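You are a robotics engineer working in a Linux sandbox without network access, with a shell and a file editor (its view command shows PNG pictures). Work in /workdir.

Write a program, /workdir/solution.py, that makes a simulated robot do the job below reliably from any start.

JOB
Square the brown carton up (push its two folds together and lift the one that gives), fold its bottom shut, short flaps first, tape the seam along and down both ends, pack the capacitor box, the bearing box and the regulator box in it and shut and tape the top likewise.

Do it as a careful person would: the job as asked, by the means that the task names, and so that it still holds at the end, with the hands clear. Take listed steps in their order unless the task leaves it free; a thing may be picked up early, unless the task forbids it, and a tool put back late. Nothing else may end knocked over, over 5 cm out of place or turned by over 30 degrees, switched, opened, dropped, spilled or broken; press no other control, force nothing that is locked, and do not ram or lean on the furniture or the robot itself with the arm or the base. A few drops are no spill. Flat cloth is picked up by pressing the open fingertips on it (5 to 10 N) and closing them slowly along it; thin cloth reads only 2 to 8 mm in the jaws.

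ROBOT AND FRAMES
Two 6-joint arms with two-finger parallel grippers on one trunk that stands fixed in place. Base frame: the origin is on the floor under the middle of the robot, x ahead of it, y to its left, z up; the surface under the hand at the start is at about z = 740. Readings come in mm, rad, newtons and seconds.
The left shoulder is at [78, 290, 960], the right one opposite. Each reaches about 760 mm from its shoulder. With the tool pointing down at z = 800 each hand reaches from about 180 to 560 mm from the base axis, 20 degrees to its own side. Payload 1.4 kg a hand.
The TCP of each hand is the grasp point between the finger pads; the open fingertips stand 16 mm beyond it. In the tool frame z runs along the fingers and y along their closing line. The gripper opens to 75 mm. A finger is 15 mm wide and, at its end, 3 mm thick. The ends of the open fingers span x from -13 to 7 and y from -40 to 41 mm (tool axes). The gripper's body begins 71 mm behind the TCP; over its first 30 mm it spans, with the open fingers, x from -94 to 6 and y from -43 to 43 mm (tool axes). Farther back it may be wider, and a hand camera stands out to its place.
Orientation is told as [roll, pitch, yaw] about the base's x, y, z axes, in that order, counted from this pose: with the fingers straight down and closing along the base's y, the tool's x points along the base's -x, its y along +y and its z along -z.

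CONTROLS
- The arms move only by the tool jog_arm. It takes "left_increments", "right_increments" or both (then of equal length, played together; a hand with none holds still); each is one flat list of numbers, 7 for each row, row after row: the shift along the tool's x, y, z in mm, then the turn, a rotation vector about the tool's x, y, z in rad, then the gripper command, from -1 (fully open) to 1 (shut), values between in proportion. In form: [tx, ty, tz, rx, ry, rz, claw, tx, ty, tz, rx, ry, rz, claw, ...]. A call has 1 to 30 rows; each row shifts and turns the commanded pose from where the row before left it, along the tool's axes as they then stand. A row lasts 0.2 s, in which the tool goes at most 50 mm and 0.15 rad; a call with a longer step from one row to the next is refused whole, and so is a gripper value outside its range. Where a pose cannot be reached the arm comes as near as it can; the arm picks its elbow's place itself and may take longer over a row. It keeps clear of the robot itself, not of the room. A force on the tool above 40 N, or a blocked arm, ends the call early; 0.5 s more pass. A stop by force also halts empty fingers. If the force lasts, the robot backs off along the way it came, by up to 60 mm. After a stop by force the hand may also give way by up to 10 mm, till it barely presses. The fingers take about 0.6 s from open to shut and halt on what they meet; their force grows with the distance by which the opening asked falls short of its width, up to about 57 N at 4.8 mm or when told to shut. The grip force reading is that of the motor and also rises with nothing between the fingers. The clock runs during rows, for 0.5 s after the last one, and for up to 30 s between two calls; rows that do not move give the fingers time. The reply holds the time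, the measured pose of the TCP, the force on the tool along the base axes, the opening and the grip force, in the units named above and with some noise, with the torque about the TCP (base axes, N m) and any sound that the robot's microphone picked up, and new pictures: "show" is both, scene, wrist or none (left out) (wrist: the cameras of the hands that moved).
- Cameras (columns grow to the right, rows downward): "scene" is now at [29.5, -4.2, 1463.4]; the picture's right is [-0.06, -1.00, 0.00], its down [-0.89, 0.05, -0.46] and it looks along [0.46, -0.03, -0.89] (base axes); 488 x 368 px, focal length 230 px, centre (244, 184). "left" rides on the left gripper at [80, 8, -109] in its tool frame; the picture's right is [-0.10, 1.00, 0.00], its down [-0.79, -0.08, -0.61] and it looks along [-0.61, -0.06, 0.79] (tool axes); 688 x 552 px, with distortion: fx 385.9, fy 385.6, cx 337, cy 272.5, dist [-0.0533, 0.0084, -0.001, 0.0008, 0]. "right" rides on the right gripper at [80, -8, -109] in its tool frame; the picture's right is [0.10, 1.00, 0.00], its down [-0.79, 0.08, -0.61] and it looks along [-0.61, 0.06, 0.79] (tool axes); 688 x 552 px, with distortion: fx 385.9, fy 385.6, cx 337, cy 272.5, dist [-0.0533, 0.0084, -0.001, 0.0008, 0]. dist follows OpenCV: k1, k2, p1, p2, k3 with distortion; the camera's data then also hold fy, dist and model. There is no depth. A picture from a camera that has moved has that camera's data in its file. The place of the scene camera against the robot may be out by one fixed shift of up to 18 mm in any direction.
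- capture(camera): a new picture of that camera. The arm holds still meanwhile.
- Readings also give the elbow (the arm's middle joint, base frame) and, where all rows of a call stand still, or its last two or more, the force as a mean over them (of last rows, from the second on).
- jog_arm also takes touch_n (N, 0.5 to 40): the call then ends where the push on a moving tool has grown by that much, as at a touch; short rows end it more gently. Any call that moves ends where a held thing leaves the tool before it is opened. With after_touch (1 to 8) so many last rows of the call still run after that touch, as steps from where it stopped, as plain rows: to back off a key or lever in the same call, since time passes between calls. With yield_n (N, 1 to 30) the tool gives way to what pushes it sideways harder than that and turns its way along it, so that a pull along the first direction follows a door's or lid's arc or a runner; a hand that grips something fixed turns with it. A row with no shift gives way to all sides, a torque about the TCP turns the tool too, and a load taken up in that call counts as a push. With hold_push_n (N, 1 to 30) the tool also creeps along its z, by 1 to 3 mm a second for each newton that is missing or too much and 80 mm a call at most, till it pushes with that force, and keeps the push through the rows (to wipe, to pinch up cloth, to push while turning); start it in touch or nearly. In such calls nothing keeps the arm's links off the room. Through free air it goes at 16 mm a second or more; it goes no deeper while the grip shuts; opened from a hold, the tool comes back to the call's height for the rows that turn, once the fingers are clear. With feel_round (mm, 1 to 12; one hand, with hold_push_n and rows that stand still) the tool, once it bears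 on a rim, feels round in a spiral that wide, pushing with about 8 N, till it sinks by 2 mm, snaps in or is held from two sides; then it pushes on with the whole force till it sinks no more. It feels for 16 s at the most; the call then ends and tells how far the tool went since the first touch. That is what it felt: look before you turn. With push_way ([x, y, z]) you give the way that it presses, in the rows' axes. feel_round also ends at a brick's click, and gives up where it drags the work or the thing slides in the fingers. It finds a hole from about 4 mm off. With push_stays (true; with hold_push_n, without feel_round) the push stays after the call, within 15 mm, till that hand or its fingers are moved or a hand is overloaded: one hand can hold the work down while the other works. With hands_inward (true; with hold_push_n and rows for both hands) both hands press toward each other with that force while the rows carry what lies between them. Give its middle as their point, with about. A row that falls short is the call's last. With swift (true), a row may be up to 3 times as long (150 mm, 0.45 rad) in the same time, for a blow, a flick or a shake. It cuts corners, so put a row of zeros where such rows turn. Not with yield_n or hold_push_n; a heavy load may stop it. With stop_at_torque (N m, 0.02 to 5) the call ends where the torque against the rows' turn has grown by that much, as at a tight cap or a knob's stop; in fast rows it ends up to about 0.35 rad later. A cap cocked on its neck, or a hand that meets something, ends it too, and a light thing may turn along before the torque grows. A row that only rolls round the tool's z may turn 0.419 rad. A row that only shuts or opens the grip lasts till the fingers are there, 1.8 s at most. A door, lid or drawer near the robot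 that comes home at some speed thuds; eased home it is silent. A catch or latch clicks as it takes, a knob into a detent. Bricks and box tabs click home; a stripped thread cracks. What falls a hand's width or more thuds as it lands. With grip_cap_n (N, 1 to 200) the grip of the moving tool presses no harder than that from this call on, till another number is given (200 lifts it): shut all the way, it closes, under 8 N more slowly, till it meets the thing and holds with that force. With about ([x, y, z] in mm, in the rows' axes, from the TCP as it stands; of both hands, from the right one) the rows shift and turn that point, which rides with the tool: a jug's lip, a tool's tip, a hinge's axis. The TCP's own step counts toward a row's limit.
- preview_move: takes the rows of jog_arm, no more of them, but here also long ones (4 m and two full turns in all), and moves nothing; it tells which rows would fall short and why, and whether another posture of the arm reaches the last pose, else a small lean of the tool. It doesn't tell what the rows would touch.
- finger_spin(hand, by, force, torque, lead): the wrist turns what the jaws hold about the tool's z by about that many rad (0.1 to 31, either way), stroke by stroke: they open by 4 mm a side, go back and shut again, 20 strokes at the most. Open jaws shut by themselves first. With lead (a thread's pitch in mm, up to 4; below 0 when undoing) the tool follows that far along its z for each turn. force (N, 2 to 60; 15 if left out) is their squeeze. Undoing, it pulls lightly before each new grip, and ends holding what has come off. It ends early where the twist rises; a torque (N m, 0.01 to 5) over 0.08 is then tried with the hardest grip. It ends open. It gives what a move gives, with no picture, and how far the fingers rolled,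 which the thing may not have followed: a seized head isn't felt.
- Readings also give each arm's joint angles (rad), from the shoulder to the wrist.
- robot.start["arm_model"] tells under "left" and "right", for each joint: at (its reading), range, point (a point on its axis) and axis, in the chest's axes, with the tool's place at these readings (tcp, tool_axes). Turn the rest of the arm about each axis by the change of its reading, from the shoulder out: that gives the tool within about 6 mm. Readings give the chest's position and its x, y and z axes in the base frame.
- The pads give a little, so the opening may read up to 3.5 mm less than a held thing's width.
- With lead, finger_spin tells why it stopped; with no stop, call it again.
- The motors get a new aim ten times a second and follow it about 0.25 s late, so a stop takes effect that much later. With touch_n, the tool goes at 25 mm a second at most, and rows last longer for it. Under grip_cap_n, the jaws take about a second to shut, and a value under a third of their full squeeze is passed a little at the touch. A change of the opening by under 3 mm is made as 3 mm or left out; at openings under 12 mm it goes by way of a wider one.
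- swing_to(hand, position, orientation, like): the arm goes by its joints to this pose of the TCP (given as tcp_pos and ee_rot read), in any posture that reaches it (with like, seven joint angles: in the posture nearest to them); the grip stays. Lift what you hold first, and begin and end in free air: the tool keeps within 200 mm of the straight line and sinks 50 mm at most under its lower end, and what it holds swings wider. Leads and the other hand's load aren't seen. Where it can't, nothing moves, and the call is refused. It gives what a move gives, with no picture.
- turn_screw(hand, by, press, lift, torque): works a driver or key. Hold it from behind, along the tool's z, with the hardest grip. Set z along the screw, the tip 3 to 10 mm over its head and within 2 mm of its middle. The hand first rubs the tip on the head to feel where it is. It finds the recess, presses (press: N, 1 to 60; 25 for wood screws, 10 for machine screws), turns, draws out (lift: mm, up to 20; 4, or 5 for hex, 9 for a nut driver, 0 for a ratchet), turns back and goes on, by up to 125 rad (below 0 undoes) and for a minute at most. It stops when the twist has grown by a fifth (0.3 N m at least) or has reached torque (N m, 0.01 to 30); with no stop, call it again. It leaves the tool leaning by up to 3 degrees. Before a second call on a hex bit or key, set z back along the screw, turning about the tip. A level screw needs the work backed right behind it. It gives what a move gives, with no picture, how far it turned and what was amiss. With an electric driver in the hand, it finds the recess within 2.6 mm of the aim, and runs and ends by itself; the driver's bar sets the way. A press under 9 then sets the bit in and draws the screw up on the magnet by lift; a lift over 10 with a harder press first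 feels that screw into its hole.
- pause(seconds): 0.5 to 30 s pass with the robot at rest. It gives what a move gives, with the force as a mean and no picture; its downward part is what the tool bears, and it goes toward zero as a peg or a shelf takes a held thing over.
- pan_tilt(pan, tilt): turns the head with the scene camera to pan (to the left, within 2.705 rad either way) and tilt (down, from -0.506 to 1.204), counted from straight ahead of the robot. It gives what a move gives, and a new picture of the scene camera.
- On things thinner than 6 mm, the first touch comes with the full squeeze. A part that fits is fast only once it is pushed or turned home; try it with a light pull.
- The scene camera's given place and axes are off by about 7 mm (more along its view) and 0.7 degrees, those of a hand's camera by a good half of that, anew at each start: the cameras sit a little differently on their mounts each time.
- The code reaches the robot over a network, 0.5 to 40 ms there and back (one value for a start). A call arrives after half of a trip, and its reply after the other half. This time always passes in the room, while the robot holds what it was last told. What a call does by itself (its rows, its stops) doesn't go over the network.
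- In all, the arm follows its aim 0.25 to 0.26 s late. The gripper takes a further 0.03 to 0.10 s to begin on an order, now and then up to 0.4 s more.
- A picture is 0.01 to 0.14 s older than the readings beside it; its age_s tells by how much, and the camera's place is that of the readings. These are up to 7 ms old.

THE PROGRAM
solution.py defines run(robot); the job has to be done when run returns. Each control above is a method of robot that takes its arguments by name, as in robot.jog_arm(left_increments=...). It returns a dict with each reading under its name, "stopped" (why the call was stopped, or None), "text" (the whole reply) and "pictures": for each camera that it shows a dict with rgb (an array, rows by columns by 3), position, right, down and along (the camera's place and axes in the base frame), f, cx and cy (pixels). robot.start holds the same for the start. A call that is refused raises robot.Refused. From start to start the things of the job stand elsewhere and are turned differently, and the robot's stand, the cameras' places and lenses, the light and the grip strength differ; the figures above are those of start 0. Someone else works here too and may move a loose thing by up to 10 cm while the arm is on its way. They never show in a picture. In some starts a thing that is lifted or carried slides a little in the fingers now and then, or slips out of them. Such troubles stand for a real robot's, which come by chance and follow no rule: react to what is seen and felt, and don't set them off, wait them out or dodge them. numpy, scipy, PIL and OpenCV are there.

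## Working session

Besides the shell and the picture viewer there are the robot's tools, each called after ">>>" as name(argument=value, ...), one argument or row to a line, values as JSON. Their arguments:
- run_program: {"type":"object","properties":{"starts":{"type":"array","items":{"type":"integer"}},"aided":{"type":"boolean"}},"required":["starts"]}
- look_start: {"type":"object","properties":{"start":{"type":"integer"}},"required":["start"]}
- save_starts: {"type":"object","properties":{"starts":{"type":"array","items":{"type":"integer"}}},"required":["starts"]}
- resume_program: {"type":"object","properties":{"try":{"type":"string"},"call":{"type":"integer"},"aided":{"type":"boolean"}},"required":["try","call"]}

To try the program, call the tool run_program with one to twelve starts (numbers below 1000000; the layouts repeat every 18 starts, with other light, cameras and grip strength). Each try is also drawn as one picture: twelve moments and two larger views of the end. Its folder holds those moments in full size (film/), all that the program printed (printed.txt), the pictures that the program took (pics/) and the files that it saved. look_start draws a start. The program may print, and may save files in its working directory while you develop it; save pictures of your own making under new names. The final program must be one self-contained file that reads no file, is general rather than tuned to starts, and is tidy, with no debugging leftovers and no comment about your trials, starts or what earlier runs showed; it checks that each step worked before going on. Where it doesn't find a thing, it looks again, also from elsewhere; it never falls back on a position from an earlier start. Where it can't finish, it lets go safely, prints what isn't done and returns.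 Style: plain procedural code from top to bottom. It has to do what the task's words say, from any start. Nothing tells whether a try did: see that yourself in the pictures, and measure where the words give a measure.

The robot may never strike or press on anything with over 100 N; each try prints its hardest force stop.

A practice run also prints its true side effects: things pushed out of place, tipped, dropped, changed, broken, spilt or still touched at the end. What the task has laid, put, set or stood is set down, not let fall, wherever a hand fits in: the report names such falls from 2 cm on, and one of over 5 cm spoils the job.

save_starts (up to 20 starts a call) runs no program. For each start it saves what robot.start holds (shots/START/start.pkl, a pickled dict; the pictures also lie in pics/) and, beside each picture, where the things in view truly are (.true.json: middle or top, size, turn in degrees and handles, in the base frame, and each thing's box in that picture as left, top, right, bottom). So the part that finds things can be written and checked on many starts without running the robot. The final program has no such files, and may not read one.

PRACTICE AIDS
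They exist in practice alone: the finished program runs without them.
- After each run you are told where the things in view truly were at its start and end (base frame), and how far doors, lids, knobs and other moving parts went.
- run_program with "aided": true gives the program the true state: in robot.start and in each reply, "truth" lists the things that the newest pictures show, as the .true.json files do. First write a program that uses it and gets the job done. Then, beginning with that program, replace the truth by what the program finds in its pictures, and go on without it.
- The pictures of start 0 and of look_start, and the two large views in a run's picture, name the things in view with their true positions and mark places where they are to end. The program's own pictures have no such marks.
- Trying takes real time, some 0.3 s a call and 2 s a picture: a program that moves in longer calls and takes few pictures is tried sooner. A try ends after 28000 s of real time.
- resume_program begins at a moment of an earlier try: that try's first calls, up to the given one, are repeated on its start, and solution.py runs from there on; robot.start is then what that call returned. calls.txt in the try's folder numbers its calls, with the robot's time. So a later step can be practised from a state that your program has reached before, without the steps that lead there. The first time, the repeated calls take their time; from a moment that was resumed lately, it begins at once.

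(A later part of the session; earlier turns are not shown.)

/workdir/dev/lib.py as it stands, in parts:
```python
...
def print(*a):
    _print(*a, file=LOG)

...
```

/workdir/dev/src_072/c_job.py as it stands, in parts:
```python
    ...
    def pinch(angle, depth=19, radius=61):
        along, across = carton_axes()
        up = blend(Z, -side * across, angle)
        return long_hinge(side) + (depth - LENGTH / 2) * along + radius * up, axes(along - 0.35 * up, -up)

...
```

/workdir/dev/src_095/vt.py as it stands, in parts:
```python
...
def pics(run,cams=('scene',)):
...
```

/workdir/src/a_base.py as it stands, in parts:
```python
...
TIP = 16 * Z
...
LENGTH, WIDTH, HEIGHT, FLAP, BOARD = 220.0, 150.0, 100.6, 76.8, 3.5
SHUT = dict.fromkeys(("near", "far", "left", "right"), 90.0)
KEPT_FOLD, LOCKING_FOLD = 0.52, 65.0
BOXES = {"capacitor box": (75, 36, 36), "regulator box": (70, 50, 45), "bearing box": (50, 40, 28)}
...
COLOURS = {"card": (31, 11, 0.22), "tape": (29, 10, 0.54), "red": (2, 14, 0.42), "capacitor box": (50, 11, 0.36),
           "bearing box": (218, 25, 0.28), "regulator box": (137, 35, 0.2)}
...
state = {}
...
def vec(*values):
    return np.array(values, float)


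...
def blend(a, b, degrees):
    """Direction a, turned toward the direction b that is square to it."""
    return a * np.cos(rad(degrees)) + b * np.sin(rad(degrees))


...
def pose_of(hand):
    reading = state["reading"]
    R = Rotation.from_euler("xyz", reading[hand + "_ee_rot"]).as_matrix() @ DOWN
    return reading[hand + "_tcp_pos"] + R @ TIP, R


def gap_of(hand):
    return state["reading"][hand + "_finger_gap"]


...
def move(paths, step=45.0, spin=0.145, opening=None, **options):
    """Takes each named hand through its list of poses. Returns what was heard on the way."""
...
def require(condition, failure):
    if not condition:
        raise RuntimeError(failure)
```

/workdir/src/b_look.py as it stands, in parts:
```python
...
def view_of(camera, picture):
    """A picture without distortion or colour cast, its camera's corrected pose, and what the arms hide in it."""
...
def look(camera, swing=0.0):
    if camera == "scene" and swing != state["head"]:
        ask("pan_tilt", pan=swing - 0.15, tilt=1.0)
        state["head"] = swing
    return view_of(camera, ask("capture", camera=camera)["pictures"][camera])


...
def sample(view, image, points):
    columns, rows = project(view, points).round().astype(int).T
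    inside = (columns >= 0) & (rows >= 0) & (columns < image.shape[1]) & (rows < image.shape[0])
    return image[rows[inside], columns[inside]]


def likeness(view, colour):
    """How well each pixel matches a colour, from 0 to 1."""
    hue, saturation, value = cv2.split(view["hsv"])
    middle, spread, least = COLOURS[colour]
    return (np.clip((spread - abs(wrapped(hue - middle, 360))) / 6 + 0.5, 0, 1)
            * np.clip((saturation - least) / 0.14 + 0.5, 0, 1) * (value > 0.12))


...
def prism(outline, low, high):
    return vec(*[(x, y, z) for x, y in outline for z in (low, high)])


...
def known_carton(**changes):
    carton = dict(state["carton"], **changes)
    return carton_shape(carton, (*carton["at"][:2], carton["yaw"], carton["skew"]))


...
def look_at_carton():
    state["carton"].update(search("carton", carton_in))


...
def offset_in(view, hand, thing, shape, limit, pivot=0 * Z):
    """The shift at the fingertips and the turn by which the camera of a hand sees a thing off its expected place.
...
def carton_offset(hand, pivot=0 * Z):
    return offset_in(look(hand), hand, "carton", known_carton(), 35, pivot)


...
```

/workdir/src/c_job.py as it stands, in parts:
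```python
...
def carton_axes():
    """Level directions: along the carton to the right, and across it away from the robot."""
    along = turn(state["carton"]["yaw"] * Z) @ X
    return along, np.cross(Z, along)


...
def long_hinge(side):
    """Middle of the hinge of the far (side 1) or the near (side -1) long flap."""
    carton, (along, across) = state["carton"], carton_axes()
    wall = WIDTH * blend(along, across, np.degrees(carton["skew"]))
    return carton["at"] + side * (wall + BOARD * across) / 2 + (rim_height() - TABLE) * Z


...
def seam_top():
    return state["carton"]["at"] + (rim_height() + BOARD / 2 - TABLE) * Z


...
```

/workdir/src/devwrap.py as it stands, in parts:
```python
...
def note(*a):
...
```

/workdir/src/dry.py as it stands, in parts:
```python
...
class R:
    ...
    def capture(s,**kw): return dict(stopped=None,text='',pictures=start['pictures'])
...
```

View /workdir/pics/s.png

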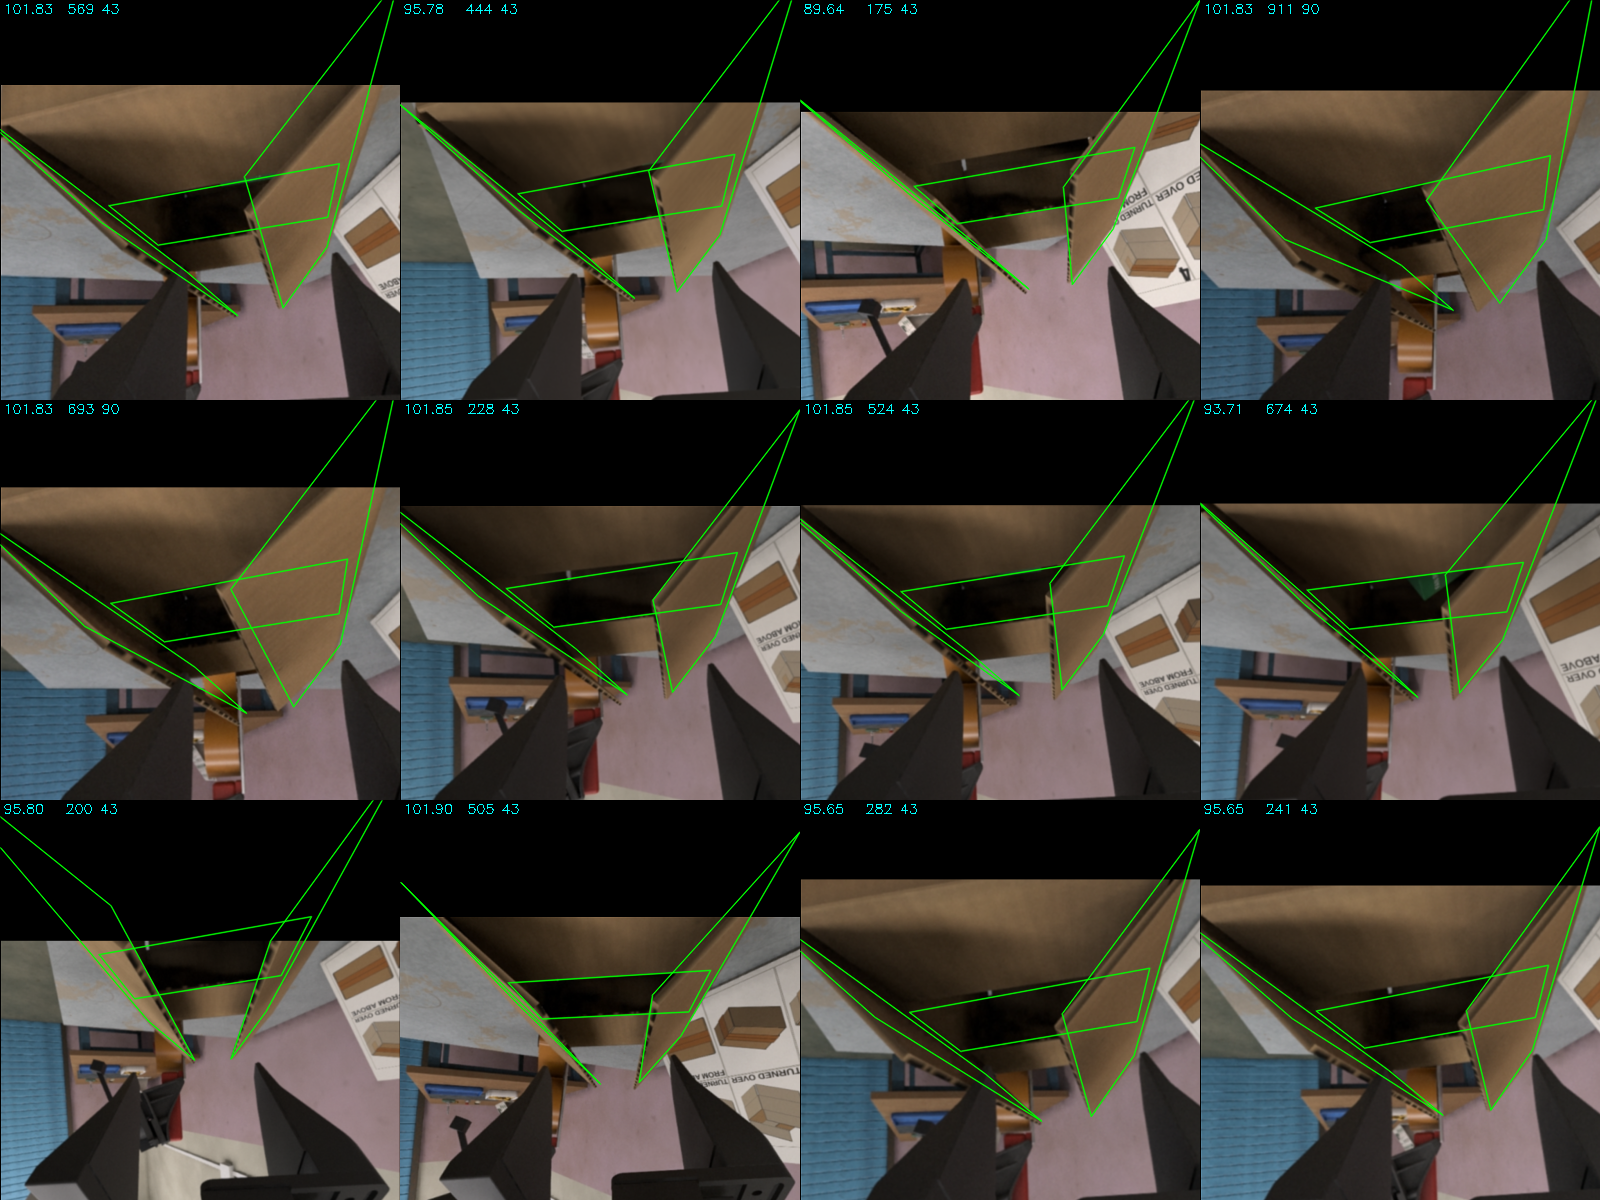

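```bash
cd /workdir/src; cat mk; cat /tmp/drop.py; sed -n 570,580p ../runs/101_start83/calls.txt | cut -c1-100; sed -n 286,299p c_job.py
```

```text
#!/bin/bash
# ./mk [count] [run call]...
cd /workdir/src
C=${1:-99}; shift; R=""
while [ -n "$1" ]; do n=${1/./_start}; R="$R('$n',$2),"; shift 2; done
(cat a_base.py b_look.py c_job.py devwrap.py $EXTRA; echo "RESUME=[$R]; COUNT=$C") > ../solution.py
[ -z "$NODRY" ] && python3 dry.py $V
def gun_truth():
    t=DEV['all']['red tape gun']; return [t['centre'],t['yaw'],t['tilt'],'' if 'red tape gun' in DEV['truth'] else 'old']
for _n in ('tip_gun','shift_gun','roll_gun_over'):
    wrap(_n,lambda r,*a,_n=_n: log('   ',DEV['n'],_n,*gun_truth()))
def drops():
    rng=np.random.default_rng(int(abs(DEV['all']['red tape gun']['centre'][0])))
    state['carton'].update(at=WORK_PLACE)
    try:
      for i in range(N_DROPS):
        attempt(bring_gun,GUN_REST)
        global gun_rising
        full=gun_rising; k=rng.integers(5,13)
        gun_rising=lambda pose: full(pose)[:k]
        take_gun(); gun_rising=full
        grip('right',75); ask('pause',seconds=1); del state['gun in hand']; let_go()
        log(DEV['n'],'dropped at',k,*gun_truth())
      attempt(return_gun)
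    except RuntimeError as e: raise ValueError(e)
STEPS=[STEPS[0],('drops',drops)]; N_DROPS=4
570 862.8 s jog_arm
571 864.0 s jog_arm
572 864.9 s jog_arm
573 865.9 s jog_arm
574 867.5 s jog_arm
575 870.0 s jog_arm
576 870.0 s capture
577 871.8 s jog_arm
578 871.8 s capture
579 873.7 s jog_arm
580 874.8 s jog_arm
# ---------------------------------------------------------------- flaps

def rim_height():
    """Height of the long flaps' hinges on the side that is up."""
    return TABLE + HEIGHT + (FLAP if state["carton"]["stance"] == "inverted" else BOARD / 2)


def long_hinge(side):
    """Middle of the hinge of the far (side 1) or the near (side -1) long flap."""
    carton, (along, across) = state["carton"], carton_axes()
    wall = WIDTH * blend(along, across, np.degrees(carton["skew"]))
    return carton["at"] + side * (wall + BOARD * across) / 2 + (rim_height() - TABLE) * Z
```

```bash
cd /workdir/src; ./sub b_look.py <<'E'
    middle, spread, least = COLOURS[colour]
===>
    if colour == "shade":
        return np.clip(3 - 10 * value, 0, 1) * (1 - view["hidden"])
    middle, spread, least = COLOURS[colour]
E
./sub c_job.py <<'E'
def press_flaps():
===>
def long_flap_shape(side, angle):
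    along, across = carton_axes()
    board = prism(itertools.product((-LENGTH / 2, LENGTH / 2), (-BOARD / 2, BOARD / 2)), 0, FLAP)
    return "card", long_hinge(side) + board @ vec(along, across, blend(Z, -side * across, angle))


def seam_offset():
    """Where the left camera sees the seam. The long flaps' edges stand out against the dark gap between the short ones."""
    flaps = state["carton"]["flaps"]
    gap = seam_top() + vec(*itertools.product((FLAP - LENGTH / 2, LENGTH / 2 - FLAP), (-70, 70))) @ carton_axes()
    shape = known_carton() + [("shade", gap), long_flap_shape(1, flaps["far"]), long_flap_shape(-1, flaps["near"])]
    return offset_in(look("left"), "left", "carton", shape, 40)


def press_flaps():
=====
    shift, twist = carton_offset("left")
    spot += shift - shift @ along
===>
    shift, twist = seam_offset()
    spot += shift - shift @ along
E
grep -n "def carton_axes" -A4 c_job.py; grep -n "RESUME" -B3 -A25 devwrap.py | head -70
cat > /tmp/pl.py <<'E'
def pressed_look():
    if gap_of('left')>60:
        look_at_carton(); press_flaps()
    look('left')
STEPS=[(s[0],pressed_look) for s in STEPS]
E
EXTRA=/tmp/pl.py NODRY=1 ./mk 1 101.83 565 101.83 575 101.83 699 095.65 196 095.80 196
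```

```text
140:def carton_axes():
141-    """Level directions: along the carton to the right, and across it away from the robot."""
142-    along = turn(state["carton"]["yaw"] * Z) @ X
143-    return along, np.cross(Z, along)
144-
166-    begin(robot)
167-    take_truth(robot.start)
168-    first = 0
169:    if RESUME:
170-        found = []
171:        for folder, call in RESUME:
172-            with open(f"/workdir/runs/{folder}/states.pkl", "rb") as f:
173-                while True:
174-                    n, kind, s, d, extra = pickle.load(f)
175-                    if kind == "step" and n == call:
176-                        found.append((abs(s["reading"]["time"] - robot.start["time"]), s, d, extra))
177-                        break
178-        _, s, d, extra = min(found, key=lambda x: x[0])
179-        state.update(s); DEV.update(d, dry=DEV["dry"])
180-        first = [st[0] for st in STEPS].index(extra)
181-    t0 = time.time()
182-    try:
183-        for i in range(first, min(len(STEPS), first + COUNT) + 1):
184-            name = STEPS[i][0] if i < len(STEPS) else "end"
185-            DEV["step"] = name
186-            if not DEV["dry"]:
187-                dump("step", name)
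188-            note("==", name, "t=%.0f real=%.0f" % (state["reading"]["time"], time.time() - t0))
189-            if i < min(len(STEPS), first + COUNT):
190-                attempt(*STEPS[i][1:])
191-    except Exception:
192-        log(" < ".join(f"{f.name}:{f.lineno}" for f in traceback.extract_tb(sys.exc_info()[2])[:0:-1]), repr(sys.exc_info()[1]))
193-        note("failed")
```

```bash
cd /workdir; ./l 095.80 | grep "==" | grep tape; ./l 101.85 | grep "==" | grep tape
```

```text
 157 == take the tape gun for the bottom t=228 real=209 | w=87 bl=90 [373 -24 866] yaw -90
 196 == tape the bottom t=310 real=299 | w=87 bb=46 bf=44 bl=89 br=91 [388 -270 866] yaw -58
 254 == lay the tape gun down after the bottom t=386 real=398 | w=87 bb=90 bf=90 bl=90 br=91 [382 -261 866] yaw -57
 452 == take the tape gun for the top t=646 real=608 | w=87 tl=87 [367 -13 792] yaw -90
 482 == tape the top t=711 real=696 | w=87 tb=42 tf=47 tl=89 tr=88 [397 -259 792] yaw -55
 542 == lay the tape gun down after the top t=790 real=819 | w=87 tb=90 tf=90 tl=90 tr=90 [401 -262 792] yaw -56
 556 == put the tape gun back t=819 real=844
 161 == take the tape gun for the bottom t=228 real=186 | w=87 bl=95 [368 -25 866] yaw -90
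 200 == tape the bottom t=308 real=272 | w=87 bb=45 bf=43 bl=95 br=94 tf=2 [432 -255 866] yaw -53
 286 == lay the tape gun down after the bottom t=444 real=410 | w=87 bb=90 bf=90 bl=95 br=94 [410 -261 867] yaw -54
 489 == take the tape gun for the top t=716 real=627 | w=87 tl=95 [362 -14 793] yaw -91
 520 == tape the top t=782 real=710 | w=87 tb=43 tf=44 tl=95 tr=95 [424 -261 792] yaw -55
 586 == lay the tape gun down after the top t=866 real=814 | w=87 tb=90 tf=90 tl=95 tr=95 [424 -261 792] yaw -55
 609 == put the tape gun back t=912 real=843 | w=87 tl=95 [425 -70 792] yaw -89
```

```bash
cd /workdir/src; cat > /tmp/pl.py <<'E'
def pressed_look():
    look_at_carton(); press_flaps(); look('left')
STEPS=[(s[0],pressed_look) for s in STEPS]
_run=run
def run(robot):
    if robot.start['left_finger_gap']>35 and robot.start['left_finger_gap']<60: robot.capture(camera='left'); robot.capture(camera='scene'); return
    _run(robot)
E
EXTRA=/tmp/pl.py NODRY=1 ./mk 1 101.83 565 095.65 196 095.80 196
```

```text
(no output)
```

>>> resume_program(
  try="101_start83",
  call=565,
  aided=true,
)

```text
start 83: the program ran to its end; ended at 870 s after 12 calls; force stops 0; side effects: spares back top is still touched; spares front top is still touched; pk gun is still touched; picture: runs/102_start83/film.png
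truly, at the start (base frame, mm): brown carton middle [340.0, -143.0, 742.0], turned -88.0 degrees; capacitor box middle [232.0, 101.0, 758.0], turned -39.0 degrees; brown carton inside top [296.0, -145.0, 818.0], turned -88.0 degrees; bearing box middle [504.0, 117.0, 754.0], turned 130.0 degrees; regulator box middle [437.0, 233.0, 762.0], turned -48.0 degrees; brown carton back wall middle [346.0, -293.0, 751.0], turned to 178.0 degrees (shut 90.0, open 0.0); brown carton back bottom flap middle [258.0, -297.0, 751.0], turned to 0.0 degrees (shut 90.0, open 0.0); brown carton left wall middle [339.0, -108.0, 748.0], turned to 2.0 degrees (shut 90.0, open 0.0); brown carton front bottom flap middle [251.0, -147.0, 742.0], turned to 0.0 degrees (shut 90.0, open 0.0); brown carton back top flap middle [435.0, -289.0, 751.0], turned to 0.0 degrees (shut 90.0, open 0.0); brown carton left bottom flap middle [254.0, -112.0, 748.0], turned to 0.0 degrees (shut 90.0, open 0.0); brown carton front top flap middle [429.0, -140.0, 742.0], turned to 0.0 degrees (shut 90.0, open 0.0); brown carton left top flap middle [423.0, -105.0, 748.0], turned to 0.0 degrees (shut 90.0, open 0.0); red tape gun middle [367.0, -548.0, 769.0], turned 3.0 degrees; carton leaflet middle [710.0, -177.0, 873.0], turned -77.0 degrees
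truly, at the end (base frame, mm): brown carton middle [493.0, -216.0, 792.0], turned -55.0 degrees; brown carton left top flap middle [391.0, -202.0, 836.0], turned to 95.2 degrees (shut 90.0, open 0.0); brown carton front top flap middle [462.0, -238.0, 843.0], turned to 90.4 degrees (shut 90.0, open 0.0); red tape gun middle [460.0, -540.0, 930.0], turned 73.0 degrees; brown carton left wall middle [368.0, -172.0, 792.0], turned to 87.4 degrees (shut 90.0, open 0.0); brown carton back top flap middle [403.0, -288.0, 843.0], turned to 90.3 degrees (shut 90.0, open 0.0); brown carton back wall middle [371.0, -310.0, 792.0], turned to 92.6 degrees (shut 90.0, open 0.0); brown carton right top flap middle [473.0, -324.0, 839.0], turned to 90.9 degrees (shut 90.0, open 0.0); brown carton right wall middle [496.0, -355.0, 792.0], turned to 87.4 degrees (shut 90.0, open 0.0); carton leaflet middle [710.0, -177.0, 873.0], turned -77.0 degrees
truly, parts that move: brown carton back wall turns from 90 (shut) to 0 (open) degrees: 178 at the start, 45 to 178 on the way, 92.6 at the end; brown carton back bottom flap turns from 90 (shut) to 0 (open) degrees: 0 at the start, -5.7 to 90.3 on the way, 90 at the end; brown carton left wall turns from 90 (shut) to 0 (open) degrees: 2 at the start, 2 to 135 on the way, 87.4 at the end; brown carton front bottom flap turns from 90 (shut) to 0 (open) degrees: 0 at the start, -5.7 to 90.3 on the way, 90 at the end; brown carton back top flap turns from 90 (shut) to 0 (open) degrees: 0 at the start, -4.8 to 90.3 on the way, 90.3 at the end; brown carton left bottom flap turns from 90 (shut) to 0 (open) degrees: 0 at the start, -0.6 to 172 on the way, 89.9 at the end; brown carton front top flap turns from 90 (shut) to 0 (open) degrees: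 0 at the start, -6.4 to 90.4 on the way, 90.4 at the end; brown carton left top flap turns from 90 (shut) to 0 (open) degrees: 0 at the start, 0 to 172 on the way, 95.2 at the end
```

>>> resume_program(
  try="101_start83",
  call=575,
  aided=true,
)

```text
start 83: the program ran to its end; ended at 870 s after 2 calls; force stops 0; side effects: spares front top is still touched; pk gun is still touched; picture: runs/103_start83/film.png
truly, at the start (base frame, mm): brown carton middle [340.0, -143.0, 742.0], turned -88.0 degrees; capacitor box middle [232.0, 101.0, 758.0], turned -39.0 degrees; brown carton inside top [296.0, -145.0, 818.0], turned -88.0 degrees; bearing box middle [504.0, 117.0, 754.0], turned 130.0 degrees; regulator box middle [437.0, 233.0, 762.0], turned -48.0 degrees; brown carton back wall middle [346.0, -293.0, 751.0], turned to 178.0 degrees (shut 90.0, open 0.0); brown carton back bottom flap middle [258.0, -297.0, 751.0], turned to 0.0 degrees (shut 90.0, open 0.0); brown carton left wall middle [339.0, -108.0, 748.0], turned to 2.0 degrees (shut 90.0, open 0.0); brown carton front bottom flap middle [251.0, -147.0, 742.0], turned to 0.0 degrees (shut 90.0, open 0.0); brown carton back top flap middle [435.0, -289.0, 751.0], turned to 0.0 degrees (shut 90.0, open 0.0); brown carton left bottom flap middle [254.0, -112.0, 748.0], turned to 0.0 degrees (shut 90.0, open 0.0); brown carton front top flap middle [429.0, -140.0, 742.0], turned to 0.0 degrees (shut 90.0, open 0.0); brown carton left top flap middle [423.0, -105.0, 748.0], turned to 0.0 degrees (shut 90.0, open 0.0); red tape gun middle [367.0, -548.0, 769.0], turned 3.0 degrees; carton leaflet middle [710.0, -177.0, 873.0], turned -77.0 degrees
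truly, at the end (base frame, mm): brown carton middle [489.0, -217.0, 792.0], turned -53.0 degrees; regulator box middle [437.0, -259.0, 768.0], turned -53.0 degrees; brown carton left top flap middle [386.0, -206.0, 836.0], turned to 95.2 degrees (shut 90.0, open 0.0); brown carton front top flap middle [461.0, -238.0, 858.0], turned to 67.1 degrees (shut 90.0, open 0.0); red tape gun middle [460.0, -540.0, 930.0], turned 73.0 degrees; brown carton left wall middle [362.0, -176.0, 792.0], turned to 87.4 degrees (shut 90.0, open 0.0); brown carton back top flap middle [392.0, -298.0, 870.0], turned to 45.5 degrees (shut 90.0, open 0.0); brown carton right top flap middle [472.0, -326.0, 839.0], turned to 90.8 degrees (shut 90.0, open 0.0); brown carton back wall middle [370.0, -314.0, 793.0], turned to 92.6 degrees (shut 90.0, open 0.0); brown carton right bottom flap middle [472.0, -326.0, 745.0], turned to 89.7 degrees (shut 90.0, open 0.0); brown carton right wall middle [496.0, -356.0, 792.0], turned to 87.4 degrees (shut 90.0, open 0.0); carton leaflet middle [710.0, -177.0, 873.0], turned -77.0 degrees
truly, parts that move: brown carton back wall turns from 90 (shut) to 0 (open) degrees: 178 at the start, 92.6 to 178 on the way, 92.6 at the end; brown carton back bottom flap turns from 90 (shut) to 0 (open) degrees: 0 at the start, 0 to 0 on the way, 0 at the end; brown carton left wall turns from 90 (shut) to 0 (open) degrees: 2 at the start, 2 to 87.4 on the way, 87.4 at the end; brown carton front bottom flap turns from 90 (shut) to 0 (open) degrees: 0 at the start, 0 to 0 on the way, 0 at the end; brown carton back top flap turns from 90 (shut) to 0 (open) degrees: 0 at the start, 0 to 50.6 on the way, 45.5 at the end; brown carton left bottom flap turns from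 90 (shut) to 0 (open) degrees: 0 at the start, 0 to 0 on the way, 0 at the end; brown carton front top flap turns from 90 (shut) to 0 (open) degrees: 0 at the start, 0 to 67.1 on the way, 67.1 at the end; brown carton left top flap turns from 90 (shut) to 0 (open) degrees: 0 at the start, 0 to 95.2 on the way, 95.2 at the end
```

>>> resume_program(
  try="095_start65",
  call=196,
  aided=true,
)

```text
start 65: the program ran to its end; ended at 308 s after 12 calls; force stops 0; side effects: spares back bottom is still touched; spares front bottom is still touched; pk gun is still touched; picture: runs/104_start65/film.png
truly, at the start (base frame, mm): brown carton middle [340.0, -143.0, 742.0], turned -88.0 degrees; capacitor box middle [232.0, 101.0, 758.0], turned -39.0 degrees; brown carton inside top [296.0, -145.0, 818.0], turned -88.0 degrees; bearing box middle [504.0, 117.0, 754.0], turned 130.0 degrees; regulator box middle [437.0, 233.0, 762.0], turned -48.0 degrees; brown carton left wall middle [339.0, -108.0, 748.0], turned to 2.0 degrees (shut 90.0, open 0.0); brown carton left bottom flap middle [254.0, -112.0, 748.0], turned to 0.0 degrees (shut 90.0, open 0.0); brown carton front bottom flap middle [251.0, -147.0, 742.0], turned to 0.0 degrees (shut 90.0, open 0.0); brown carton left top flap middle [423.0, -105.0, 748.0], turned to 0.0 degrees (shut 90.0, open 0.0); brown carton front top flap middle [429.0, -140.0, 742.0], turned to 0.0 degrees (shut 90.0, open 0.0); brown carton back wall middle [346.0, -293.0, 751.0], turned to 178.0 degrees (shut 90.0, open 0.0); brown carton back bottom flap middle [258.0, -297.0, 751.0], turned to 0.0 degrees (shut 90.0, open 0.0); brown carton back top flap middle [435.0, -289.0, 751.0], turned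 to 0.0 degrees (shut 90.0, open 0.0); carton leaflet middle [710.0, -177.0, 873.0], turned -77.0 degrees
truly, at the end (base frame, mm): brown carton middle [367.0, -300.0, 866.0], turned -54.0 degrees; brown carton inside top [429.0, -256.0, 911.0], turned -54.0 degrees; bearing box middle [271.0, 390.0, 754.0], turned 149.0 degrees; brown carton left bottom flap middle [387.0, -199.0, 910.0], turned to 95.1 degrees (shut 90.0, open 0.0); brown carton back bottom flap middle [465.0, -238.0, 917.0], turned to 90.2 degrees (shut 90.0, open 0.0); brown carton front bottom flap middle [398.0, -278.0, 917.0], turned to 90.4 degrees (shut 90.0, open 0.0); red tape gun middle [459.0, -539.0, 938.0], turned 74.0 degrees; brown carton left wall middle [366.0, -167.0, 866.0], turned to 87.4 degrees (shut 90.0, open 0.0); brown carton back wall middle [496.0, -216.0, 866.0], turned to 92.6 degrees (shut 90.0, open 0.0); brown carton right bottom flap middle [476.0, -317.0, 913.0], turned to 91.1 degrees (shut 90.0, open 0.0); brown carton left top flap middle [367.0, -168.0, 782.0], turned to 1.1 degrees (shut 90.0, open 0.0); brown carton right wall middle [497.0, -349.0, 866.0], turned to 87.4 degrees (shut 90.0, open 0.0); brown carton front top flap middle [368.0, -300.0, 778.0], turned to 1.5 degrees (shut 90.0, open 0.0); carton leaflet middle [710.0, -177.0, 873.0], turned -77.0 degrees
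truly, parts that move: brown carton left wall turns from 90 (shut) to 0 (open) degrees: 2 at the start, 2 to 87.4 on the way, 87.4 at the end; brown carton left bottom flap turns from 90 (shut) to 0 (open) degrees: 0 at the start, 0 to 95.1 on the way, 95.1 at the end; brown carton front bottom flap turns from 90 (shut) to 0 (open) degrees: 0 at the start, 0 to 90.4 on the way, 90.4 at the end; brown carton left top flap turns from 90 (shut) to 0 (open) degrees: 0 at the start, 0 to 1.1 on the way, 1.1 at the end; brown carton front top flap turns from 90 (shut) to 0 (open) degrees: 0 at the start, 0 to 1.5 on the way, 1.5 at the end; brown carton back wall turns from 90 (shut) to 0 (open) degrees: 178 at the start, 92.6 to 178 on the way, 92.6 at the end; brown carton back bottom flap turns from 90 (shut) to 0 (open) degrees: 0 at the start, 0 to 90.2 on the way, 90.2 at the end; brown carton back top flap turns from 90 (shut) to 0 (open) degrees: 0 at the start, 0 to 1.4 on the way, 0.7 at the end
```

>>> resume_program(
  try="095_start80",
  call=196,
  aided=true,
)

```text
start 80: the program ran to its end; ended at 322 s after 12 calls; force stops 0; side effects: spares back bottom is still touched; spares front bottom is still touched; pk gun is still touched; picture: runs/105_start80/film.png
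truly, at the start (base frame, mm): brown carton middle [539.0, -193.0, 742.0], turned -103.0 degrees; capacitor box middle [351.0, -29.0, 758.0], turned 142.0 degrees; brown carton inside top [496.0, -183.0, 818.0], turned -103.0 degrees; bearing box middle [372.0, 69.0, 754.0], turned 58.0 degrees; regulator box middle [543.0, 102.0, 762.0], turned -100.0 degrees; brown carton back bottom flap middle [418.0, -319.0, 751.0], turned to 0.0 degrees (shut 90.0, open 0.0); brown carton front bottom flap middle [453.0, -173.0, 742.0], turned to 0.0 degrees (shut 90.0, open 0.0); brown carton left bottom flap middle [464.0, -140.0, 748.0], turned to 0.0 degrees (shut 90.0, open 0.0); brown carton back wall middle [505.0, -339.0, 751.0], turned to 178.0 degrees (shut 90.0, open 0.0); brown carton left wall middle [547.0, -159.0, 748.0], turned to 2.0 degrees (shut 90.0, open 0.0); brown carton back top flap middle [591.0, -360.0, 751.0], turned to 0.0 degrees (shut 90.0, open 0.0); brown carton front top flap middle [626.0, -214.0, 742.0], turned to 0.0 degrees (shut 90.0, open 0.0); brown carton left top flap middle [630.0, -179.0, 748.0], turned to 0.0 degrees (shut 90.0, open 0.0)
truly, at the end (base frame, mm): brown carton middle [322.0, -308.0, 866.0], turned -58.0 degrees; brown carton inside top [387.0, -267.0, 911.0], turned -58.0 degrees; brown carton left bottom flap middle [348.0, -209.0, 913.0], turned to 90.1 degrees (shut 90.0, open 0.0); brown carton front bottom flap middle [354.0, -288.0, 917.0], turned to 90.0 degrees (shut 90.0, open 0.0); brown carton back bottom flap middle [423.0, -252.0, 917.0], turned to 90.3 degrees (shut 90.0, open 0.0); red tape gun middle [456.0, -546.0, 940.0], turned -51.0 degrees; brown carton left wall middle [329.0, -175.0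, 866.0], turned to 87.4 degrees (shut 90.0, open 0.0); brown carton back wall middle [455.0, -232.0, 866.0], turned to 92.6 degrees (shut 90.0, open 0.0); brown carton right bottom flap middle [429.0, -331.0, 913.0], turned to 90.9 degrees (shut 90.0, open 0.0); brown carton right wall middle [448.0, -364.0, 866.0], turned to 87.4 degrees (shut 90.0, open 0.0); brown carton left top flap middle [329.0, -176.0, 782.0], turned to 1.0 degrees (shut 90.0, open 0.0); brown carton front top flap middle [323.0, -308.0, 778.0], turned to 1.3 degrees (shut 90.0, open 0.0)
truly, parts that move: brown carton back bottom flap turns from 90 (shut) to 0 (open) degrees: 0 at the start, -2.5 to 90.3 on the way, 90.3 at the end; brown carton front bottom flap turns from 90 (shut) to 0 (open) degrees: 0 at the start, -9.3 to 90 on the way, 90 at the end; brown carton left bottom flap turns from 90 (shut) to 0 (open) degrees: 0 at the start, 0 to 171.2 on the way, 90.1 at the end; brown carton back wall turns from 90 (shut) to 0 (open) degrees: 178 at the start, 45 to 178 on the way, 92.6 at the end; brown carton left wall turns from 90 (shut) to 0 (open) degrees: 2 at the start, 2 to 135 on the way, 87.4 at the end; brown carton back top flap turns from 90 (shut) to 0 (open) degrees: 0 at the start, -1 to 3.8 on the way, 1.2 at the end; brown carton front top flap turns from 90 (shut) to 0 (open) degrees: 0 at the start, -1.4 to 2.7 on the way, 1.3 at the end; brown carton left top flap turns from 90 (shut) to 0 (open) degrees: 0 at the start, 0 to 3.7 on the way, 1 at the end
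```

```bash
cd /workdir; python3 - <<'E'
import cv2,glob,numpy as np
T=[]
for r in ('102_start83','103_start83','104_start65','105_start80'):
    f=sorted(glob.glob(f'runs/{r}/pics/*left.png'))[-1]; T.append(cv2.resize(cv2.imread(f),(430,345)))
cv2.imwrite('pics/s.png',np.hstack(T))
E
for r in 102 104 105; do ./l $r | grep "offset\|pressed"; done; ./l 101.83 | grep "pressed"
```

```text
 569 offset carton left [-9 -16 20] [-6 -0 4] 0.83 [432 -263]
 575 pressed [-4.3 -3.7 -1.8] | w=87 tb=90 tf=90 tl=95 tr=91 [432 -263 792] yaw -55
 200 offset carton left [-8 -14 18] [-4 -0 4] 0.8 [434 -258]
 206 pressed [-0.7 -1.8 -1.3] | w=87 bb=90 bf=90 bl=95 br=91 [431 -258 866] yaw -54
 200 offset carton left [3 14 -12] [2 3 1] 0.9 [388 -270]
 206 pressed [4.4 -0.9 3.4] | w=87 bb=90 bf=90 bl=90 br=91 [388 -270 866] yaw -58
 233 pressed [-6.7 32.3 4.2] | w=87 bb=66 bf=45 bl=96 br=89 tb=10 [413 -249 875] yaw -52 tilt [-0 -81 -9]
 277 pressed [-0.7 -3.3 3.4] | w=88 bb=90 bf=88 bl=95 br=90 tb=2 [402 -257 866] yaw -56
 575 pressed [-9.1 4.9 7.5] | w=87 tb=46 tf=67 tl=95 tr=91 [429 -266 792] yaw -53
 699 pressed [-8.8 -4.4 -3 ] | w=87 tb=40 tf=90 tl=95 tr=91 [402 -262 792] yaw -60
 808 pressed [-10.6 -3.7 -5.6] | w=87 tb=35 tf=90 tl=95 tr=91 [398 -269 792] yaw -54
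 917 pressed [-8.1 -5.7 -2.9] | w=88 tb=38 tf=90 tl=95 tr=91 [398 -268 792] yaw -55
```

View /workdir/pics/s.png

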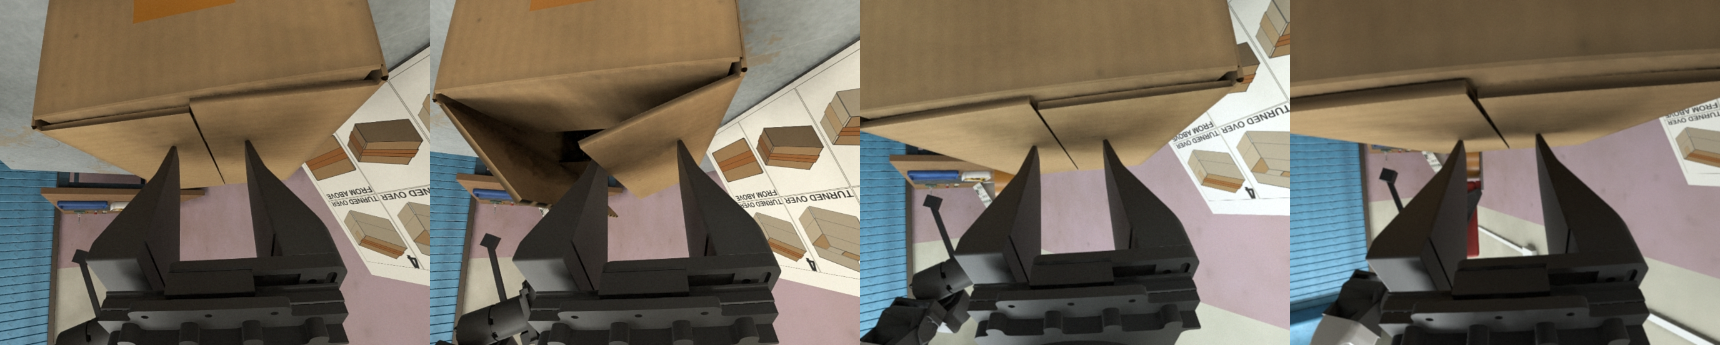

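```bash
cd /workdir/src; ./sub c_job.py <<'E'
def seam_offset():
...
def press_flaps():
===>
def shade_around(view, middle, reach):
    """The dark share of a level square."""
    square = vec(*itertools.product(np.linspace(-reach, reach, 15), repeat=2)) @ carton_axes()
    note("shade", np.sum(sample(view, likeness(view, "shade"), middle + square)) / len(square))
    return np.sum(sample(view, likeness(view, "shade"), middle + square)) / len(square)


def seam_offset():
    """Where the left camera sees the seam. Gaping long flaps stand out against the dark gap between the short ones."""
    view = look("left")
    angle = CREASED if shade_around(view, seam_top(), 60) > 0.04 else 90.0
    state["carton"]["flaps"].update(near=angle, far=angle)
    gap = seam_top() + vec(*itertools.product((FLAP - LENGTH / 2, LENGTH / 2 - FLAP), (-70, 70))) @ carton_axes()
    shape = known_carton() + [("shade", gap), long_flap_shape(1, angle), long_flap_shape(-1, angle)]
    return offset_in(view, "left", "carton", shape, 40)


def press_flaps():
=====
    # A finger that misses its flap wedges the hand farther to the side on which it was off.
...
def sight_gun():
===>
    # It is dark under a flap that a finger has missed, and the next try keeps more to that side.
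    view, tip = look("left"), pose_of("left")[0]
    near, far = (int(shade_around(view, tip + R @ TIP - 25 * along + aside * across, 20) > 0.2) for aside in (-35, 35))
    state["seam correction"] = 7 * (far - near)
    require(near + far == 0 and abs(vec(across, Z) @ (tip - carton["at"] - spot)).max() < 15, "the long flaps did not shut")


def sight_gun():
=====
    move({"left": [pinch(65), pinch(43)]}, step=12)
    return 43.0
===>
    move({"left": [pinch(65), pinch(CREASED)]}, step=12)
    return CREASED
E
sed -i 's/^KEPT_FOLD, LOCKING_FOLD = 0.52, 65.0/KEPT_FOLD, LOCKING_FOLD, CREASED = 0.52, 65.0, 43.0/' a_base.py
sed -i 's/- 25 \* along + aside \* across, 20) > 0.2) for aside in (-35, 35))/- 25 * along + 35 * side * across, 20) > 0.2) for side in (-1, 1))/' c_job.py
cat > /tmp/v5.py <<'E'
exec(open('/workdir/src/vt.py').read())
import pickle,glob,json
for run in ('102.83','104.65','105.80'):
    k,c,p=list(pics(run,('left',)))[-1]
    for im in [p['rgb']]+([cv2.imread(sorted(glob.glob('/workdir/runs/103_start83/pics/*left.png'))[-1])[:,:,::-1].copy()] if run=='102.83' else []):
        v=view_of(c,dict(p,rgb=im)); tip,R=pose_of('left'); along,across=carton_axes()
        print(run,[round(shade_around(v,tip+R@TIP-25*along+35*s*across,20),2) for s in (-1,1)],[np.percentile(sample(v,v['hsv'][...,2],tip+R@TIP-25*along+35*s*across+vec(*itertools.product(np.linspace(-20,20,15),repeat=2))@carton_axes()),(10,30,50)).round(2) for s in (-1,1)])
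o=[]
for d in pickle.load(open('/tmp/press.pkl','rb')):
    v=d['view']; v['hsv']=v['hsv'].astype(np.float32); state['carton']=d['carton']; o.append((round(shade_around(v,seam_top(),60),2),d['run'],d['k']))
print(sorted(o)[:8],sorted(o)[-1])
E
python3 /tmp/v5.py
```

```text
  577 shade 0.0 | w=87 tb=90 tf=90 tl=95 [ 432. -263.  792.] yaw -55
  577 shade 0.0 | w=87 tb=90 tf=90 tl=95 [ 432. -263.  792.] yaw -55
102.83 [np.float32(0.0), np.float32(0.0)] [array([0.6, 0.9, 1. ]), array([0.8, 0.8, 0.9])]
  577 shade 0.21920836 | w=87 tb=90 tf=90 tl=95 [ 432. -263.  792.] yaw -55
  577 shade 0.0 | w=87 tb=90 tf=90 tl=95 [ 432. -263.  792.] yaw -55
102.83 [np.float32(0.22), np.float32(0.0)] [array([0. , 0.4, 0.5]), array([0.9, 1. , 1. ])]
  208 shade 0.0 | w=87 bb=90 bf=90 bl=95 br=91 [ 431. -258.  866.] yaw -54
  208 shade 0.0 | w=87 bb=90 bf=90 bl=95 br=91 [ 431. -258.  866.] yaw -54
104.65 [np.float32(0.0), np.float32(0.0)] [array([0.8, 0.9, 1. ]), array([0.7, 0.8, 0.8])]
  208 shade 0.0 | w=87 bb=90 bf=90 bl=90 [ 389. -270.  866.] yaw -58
  208 shade 0.0 | w=87 bb=90 bf=90 bl=90 [ 389. -270.  866.] yaw -58
105.80 [np.float32(0.0), np.float32(0.0)] [array([0.6, 0.8, 0.9]), array([0.6, 0.6, 0.6])]
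  208 shade 0.6431402 | w=87 bb=90 bf=90 bl=90 [ 389. -270.  866.] yaw -58
  208 shade 0.41835505 | w=87 bb=90 bf=90 bl=90 [ 389. -270.  866.] yaw -58
  208 shade 0.3091721 | w=87 bb=90 bf=90 bl=90 [ 389. -270.  866.] yaw -58
  208 shade 0.27985784 | w=87 bb=90 bf=90 bl=90 [ 389. -270.  866.] yaw -58
  208 shade 0.6459234 | w=87 bb=90 bf=90 bl=90 [ 389. -270.  866.] yaw -58
  208 shade 0.43715495 | w=87 bb=90 bf=90 bl=90 [ 389. -270.  866.] yaw -58
  208 shade 0.23346354 | w=87 bb=90 bf=90 bl=90 [ 389. -270.  866.] yaw -58
  208 shade 0.29786566 | w=87 bb=90 bf=90 bl=90 [ 389. -270.  866.] yaw -58
  208 shade 0.27812934 | w=87 bb=90 bf=90 bl=90 [ 389. -270.  866.] yaw -58
  208 shade 0.299783 | w=87 bb=90 bf=90 bl=90 [ 389. -270.  866.] yaw -58
  208 shade 0.58774954 | w=87 bb=90 bf=90 bl=90 [ 389. -270.  866.] yaw -58
  208 shade 0.45923287 | w=87 bb=90 bf=90 bl=90 [ 389. -270.  866.] yaw -58
  208 shade 0.4360688 | w=87 bb=90 bf=90 bl=90 [ 389. -270.  866.] yaw -58
  208 shade 0.43474826 | w=87 bb=90 bf=90 bl=90 [ 389. -270.  866.] yaw -58
  208 shade 0.41597873 | w=87 bb=90 bf=90 bl=90 [ 389. -270.  866.] yaw -58
  208 shade 0.43104383 | w=87 bb=90 bf=90 bl=90 [ 389. -270.  866.] yaw -58
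  208 shade 0.39064887 | w=87 bb=90 bf=90 bl=90 [ 389. -270.  866.] yaw -58
  208 shade 0.30106664 | w=87 bb=90 bf=90 bl=90 [ 389. -270.  866.] yaw -58
  208 shade 0.2780664 | w=87 bb=90 bf=90 bl=90 [ 389. -270.  866.] yaw -58
  208 shade 0.42884222 | w=87 bb=90 bf=90 bl=90 [ 389. -270.  866.] yaw -58
  208 shade 0.2793956 | w=87 bb=90 bf=90 bl=90 [ 389. -270.  866.] yaw -58
  208 shade 0.54400176 | w=87 bb=90 bf=90 bl=90 [ 389. -270.  866.] yaw -58
  208 shade 0.40339518 | w=87 bb=90 bf=90 bl=90 [ 389. -270.  866.] yaw -58
  208 shade 0.30073458 | w=87 bb=90 bf=90 bl=90 [ 389. -270.  866.] yaw -58
  208 shade 0.34286132 | w=87 bb=90 bf=90 bl=90 [ 389. -270.  866.] yaw -58
  208 shade 0.41609702 | w=87 bb=90 bf=90 bl=90 [ 389. -270.  866.] yaw -58
  208 shade 0.491186 | w=87 bb=90 bf=90 bl=90 [ 389. -270.  866.] yaw -58
  208 shade 0.6859299 | w=87 bb=90 bf=90 bl=90 [ 389. -270.  866.] yaw -58
  208 shade 0.5167415 | w=87 bb=90 bf=90 bl=90 [ 389. -270.  866.] yaw -58
  208 shade 0.2164963 | w=87 bb=90 bf=90 bl=90 [ 389. -270.  866.] yaw -58
  208 shade 0.23223417 | w=87 bb=90 bf=90 bl=90 [ 389. -270.  866.] yaw -58
  208 shade 0.22663087 | w=87 bb=90 bf=90 bl=90 [ 389. -270.  866.] yaw -58
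  208 shade 0.46018445 | w=87 bb=90 bf=90 bl=90 [ 389. -270.  866.] yaw -58
  208 shade 0.3611556 | w=87 bb=90 bf=90 bl=90 [ 389. -270.  866.] yaw -58
  208 shade 0.341518 | w=87 bb=90 bf=90 bl=90 [ 389. -270.  866.] yaw -58
  208 shade 0.5130328 | w=87 bb=90 bf=90 bl=90 [ 389. -270.  866.] yaw -58
  208 shade 0.42513672 | w=87 bb=90 bf=90 bl=90 [ 389. -270.  866.] yaw -58
  208 shade 0.4812283 | w=87 bb=90 bf=90 bl=90 [ 389. -270.  866.] yaw -58
  208 shade 0.47968423 | w=87 bb=90 bf=90 bl=90 [ 389. -270.  866.] yaw -58
  208 shade 0.30252603 | w=87 bb=90 bf=90 bl=90 [ 389. -270.  866.] yaw -58
  208 shade 0.31240016 | w=87 bb=90 bf=90 bl=90 [ 389. -270.  866.] yaw -58
  208 shade 0.42698458 | w=87 bb=90 bf=90 bl=90 [ 389. -270.  866.] yaw -58
  208 shade 0.47909072 | w=87 bb=90 bf=90 bl=90 [ 389. -270.  866.] yaw -58
  208 shade 0.26001844 | w=87 bb=90 bf=90 bl=90 [ 389. -270.  866.] yaw -58
  208 shade 0.30998048 | w=87 bb=90 bf=90 bl=90 [ 389. -270.  866.] yaw -58
  208 shade 0.59262264 | w=87 bb=90 bf=90 bl=90 [ 389. -270.  866.] yaw -58
  208 shade 0.61907446 | w=87 bb=90 bf=90 bl=90 [ 389. -270.  866.] yaw -58
  208 shade 0.6141656 | w=87 bb=90 bf=90 bl=90 [ 389. -270.  866.] yaw -58
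  208 shade 0.40015626 | w=87 bb=90 bf=90 bl=90 [ 389. -270.  866.] yaw -58
  208 shade 0.36066082 | w=87 bb=90 bf=90 bl=90 [ 389. -270.  866.] yaw -58
  208 shade 0.20095052 | w=87 bb=90 bf=90 bl=90 [ 389. -270.  866.] yaw -58
  208 shade 0.21495442 | w=87 bb=90 bf=90 bl=90 [ 389. -270.  866.] yaw -58
  208 shade 0.15555556 | w=87 bb=90 bf=90 bl=90 [ 389. -270.  866.] yaw -58
  208 shade 0.10666667 | w=87 bb=90 bf=90 bl=90 [ 389. -270.  866.] yaw -58
  208 shade 0.14031358 | w=87 bb=90 bf=90 bl=90 [ 389. -270.  866.] yaw -58
  208 shade 0.11111111 | w=87 bb=90 bf=90 bl=90 [ 389. -270.  866.] yaw -58
  208 shade 0.3527691 | w=87 bb=90 bf=90 bl=90 [ 389. -270.  866.] yaw -58
  208 shade 0.3802311 | w=87 bb=90 bf=90 bl=90 [ 389. -270.  866.] yaw -58
  208 shade 0.34951496 | w=87 bb=90 bf=90 bl=90 [ 389. -270.  866.] yaw -58
  208 shade 0.58191407 | w=87 bb=90 bf=90 bl=90 [ 389. -270.  866.] yaw -58
  208 shade 0.43374348 | w=87 bb=90 bf=90 bl=90 [ 389. -270.  866.] yaw -58
  208 shade 0.46981987 | w=87 bb=90 bf=90 bl=90 [ 389. -270.  866.] yaw -58
  208 shade 0.43122938 | w=87 bb=90 bf=90 bl=90 [ 389. -270.  866.] yaw -58
  208 shade 0.4557335 | w=87 bb=90 bf=90 bl=90 [ 389. -270.  866.] yaw -58
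  208 shade 0.46086913 | w=87 bb=90 bf=90 bl=90 [ 389. -270.  866.] yaw -58
  208 shade 0.42328992 | w=87 bb=90 bf=90 bl=90 [ 389. -270.  866.] yaw -58
  208 shade 0.38567382 | w=87 bb=90 bf=90 bl=90 [ 389. -270.  866.] yaw -58
  208 shade 0.6025966 | w=87 bb=90 bf=90 bl=90 [ 389. -270.  866.] yaw -58
  208 shade 0.4583648 | w=87 bb=90 bf=90 bl=90 [ 389. -270.  866.] yaw -58
[(np.float32(0.11), '101.83', 693), (np.float32(0.11), '101.83', 911), (np.float32(0.14), '101.83', 802), (np.float32(0.16), '101.83', 569), (np.float32(0.2), '101.83', 226), (np.float32(0.21), '101.83', 271), (np.float32(0.22), '95.65', 223), (np.float32(0.23), '89.64', 175)] (np.float32(0.69), '95.4', 176)
```

```bash
cd /workdir/src; sed -i 's/35 \* side \* across, 20) > 0.2)/35 * side * across, 20) > 0.08)/' c_job.py; ../l 101.84 | grep -A25 "== fold the near long flap of the top" | cut -c1-170; ./mk 2 101.84 502 | tail -3
```

```text
 502 == fold the near long flap of the top t=729 real=650 | w=87 tf=46 tl=91 tr=95 [414 -194 792] yaw -83 cap [1 -29 -53] -4/3 reg [0 -24 7] -2/3
 509 rolled [5.4 -4.8 8.9] | w=87 tb=53 tf=48 tl=91 tr=95 [418 -281 826] yaw -53 tilt [11 74 12] cap [1 -29 -52] -4/18 reg [-0 -25 8] -3/14
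 ## 515 ["left hand out of reach, approached as far as the arm can: row 15 (row 15: the arm would meet the robot's body; short by 4.0 mm and 0.087 rad)"]
 515 !! a move fell short | w=87 tb=5 tf=48 tl=91 tr=95 [391 -267 793] yaw -55 cap [2 -29 -54] -3/3 reg [0 -25 6] -2/3
 ## 527 ["left hand out of reach, approached as far as the arm can: row 21 (row 21: the arm would meet the robot's body; short by 9.0 mm and 0.0 rad)"]
 527 !! a move fell short | w=87 tf=48 tl=91 tr=95 [384 -269 792] yaw -55 cap [2 -29 -54] -3/3 reg [-0 -24 6] -2/3 bea [-3 -35 53] -0/0
 ## 539 ["left hand out of reach, approached as far as the arm can: row 21 (row 21: the arm would meet the robot's body; short by 8.0 mm and 0.0 rad)"]
 539 !! a move fell short | w=87 tf=48 tl=91 tr=95 [384 -269 792] yaw -55 cap [2 -29 -54] -3/3 reg [-0 -24 6] -2/3 bea [-3 -35 53] -0/0
 ## 551 ["left hand out of reach, approached as far as the arm can: row 21 (row 21: the arm would meet the robot's body; short by 9.0 mm and 0.0 rad)"]
 551 !! a move fell short | w=87 tf=48 tl=91 tr=95 [384 -269 792] yaw -55 cap [2 -29 -54] -3/3 reg [-0 -24 6] -2/3 bea [-3 -35 53] -0/0
require:321 < move:253 < crease_long_flap:1117 < attempt:1636 RuntimeError('a move fell short')
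 551 failed | w=87 tf=48 tl=91 tr=95 [384 -269 792] yaw -55 cap [2 -29 -54] -3/3 reg [-0 -24 6] -2/3 bea [-3 -35 53] -0/0
likeness:380 < shade_around:1340 < seam_offset:1347 < press_flaps:1361 < tape_seam:1513 < attempt:1667 KeyError('hsv')
dry end 523 calls 48 s 
```

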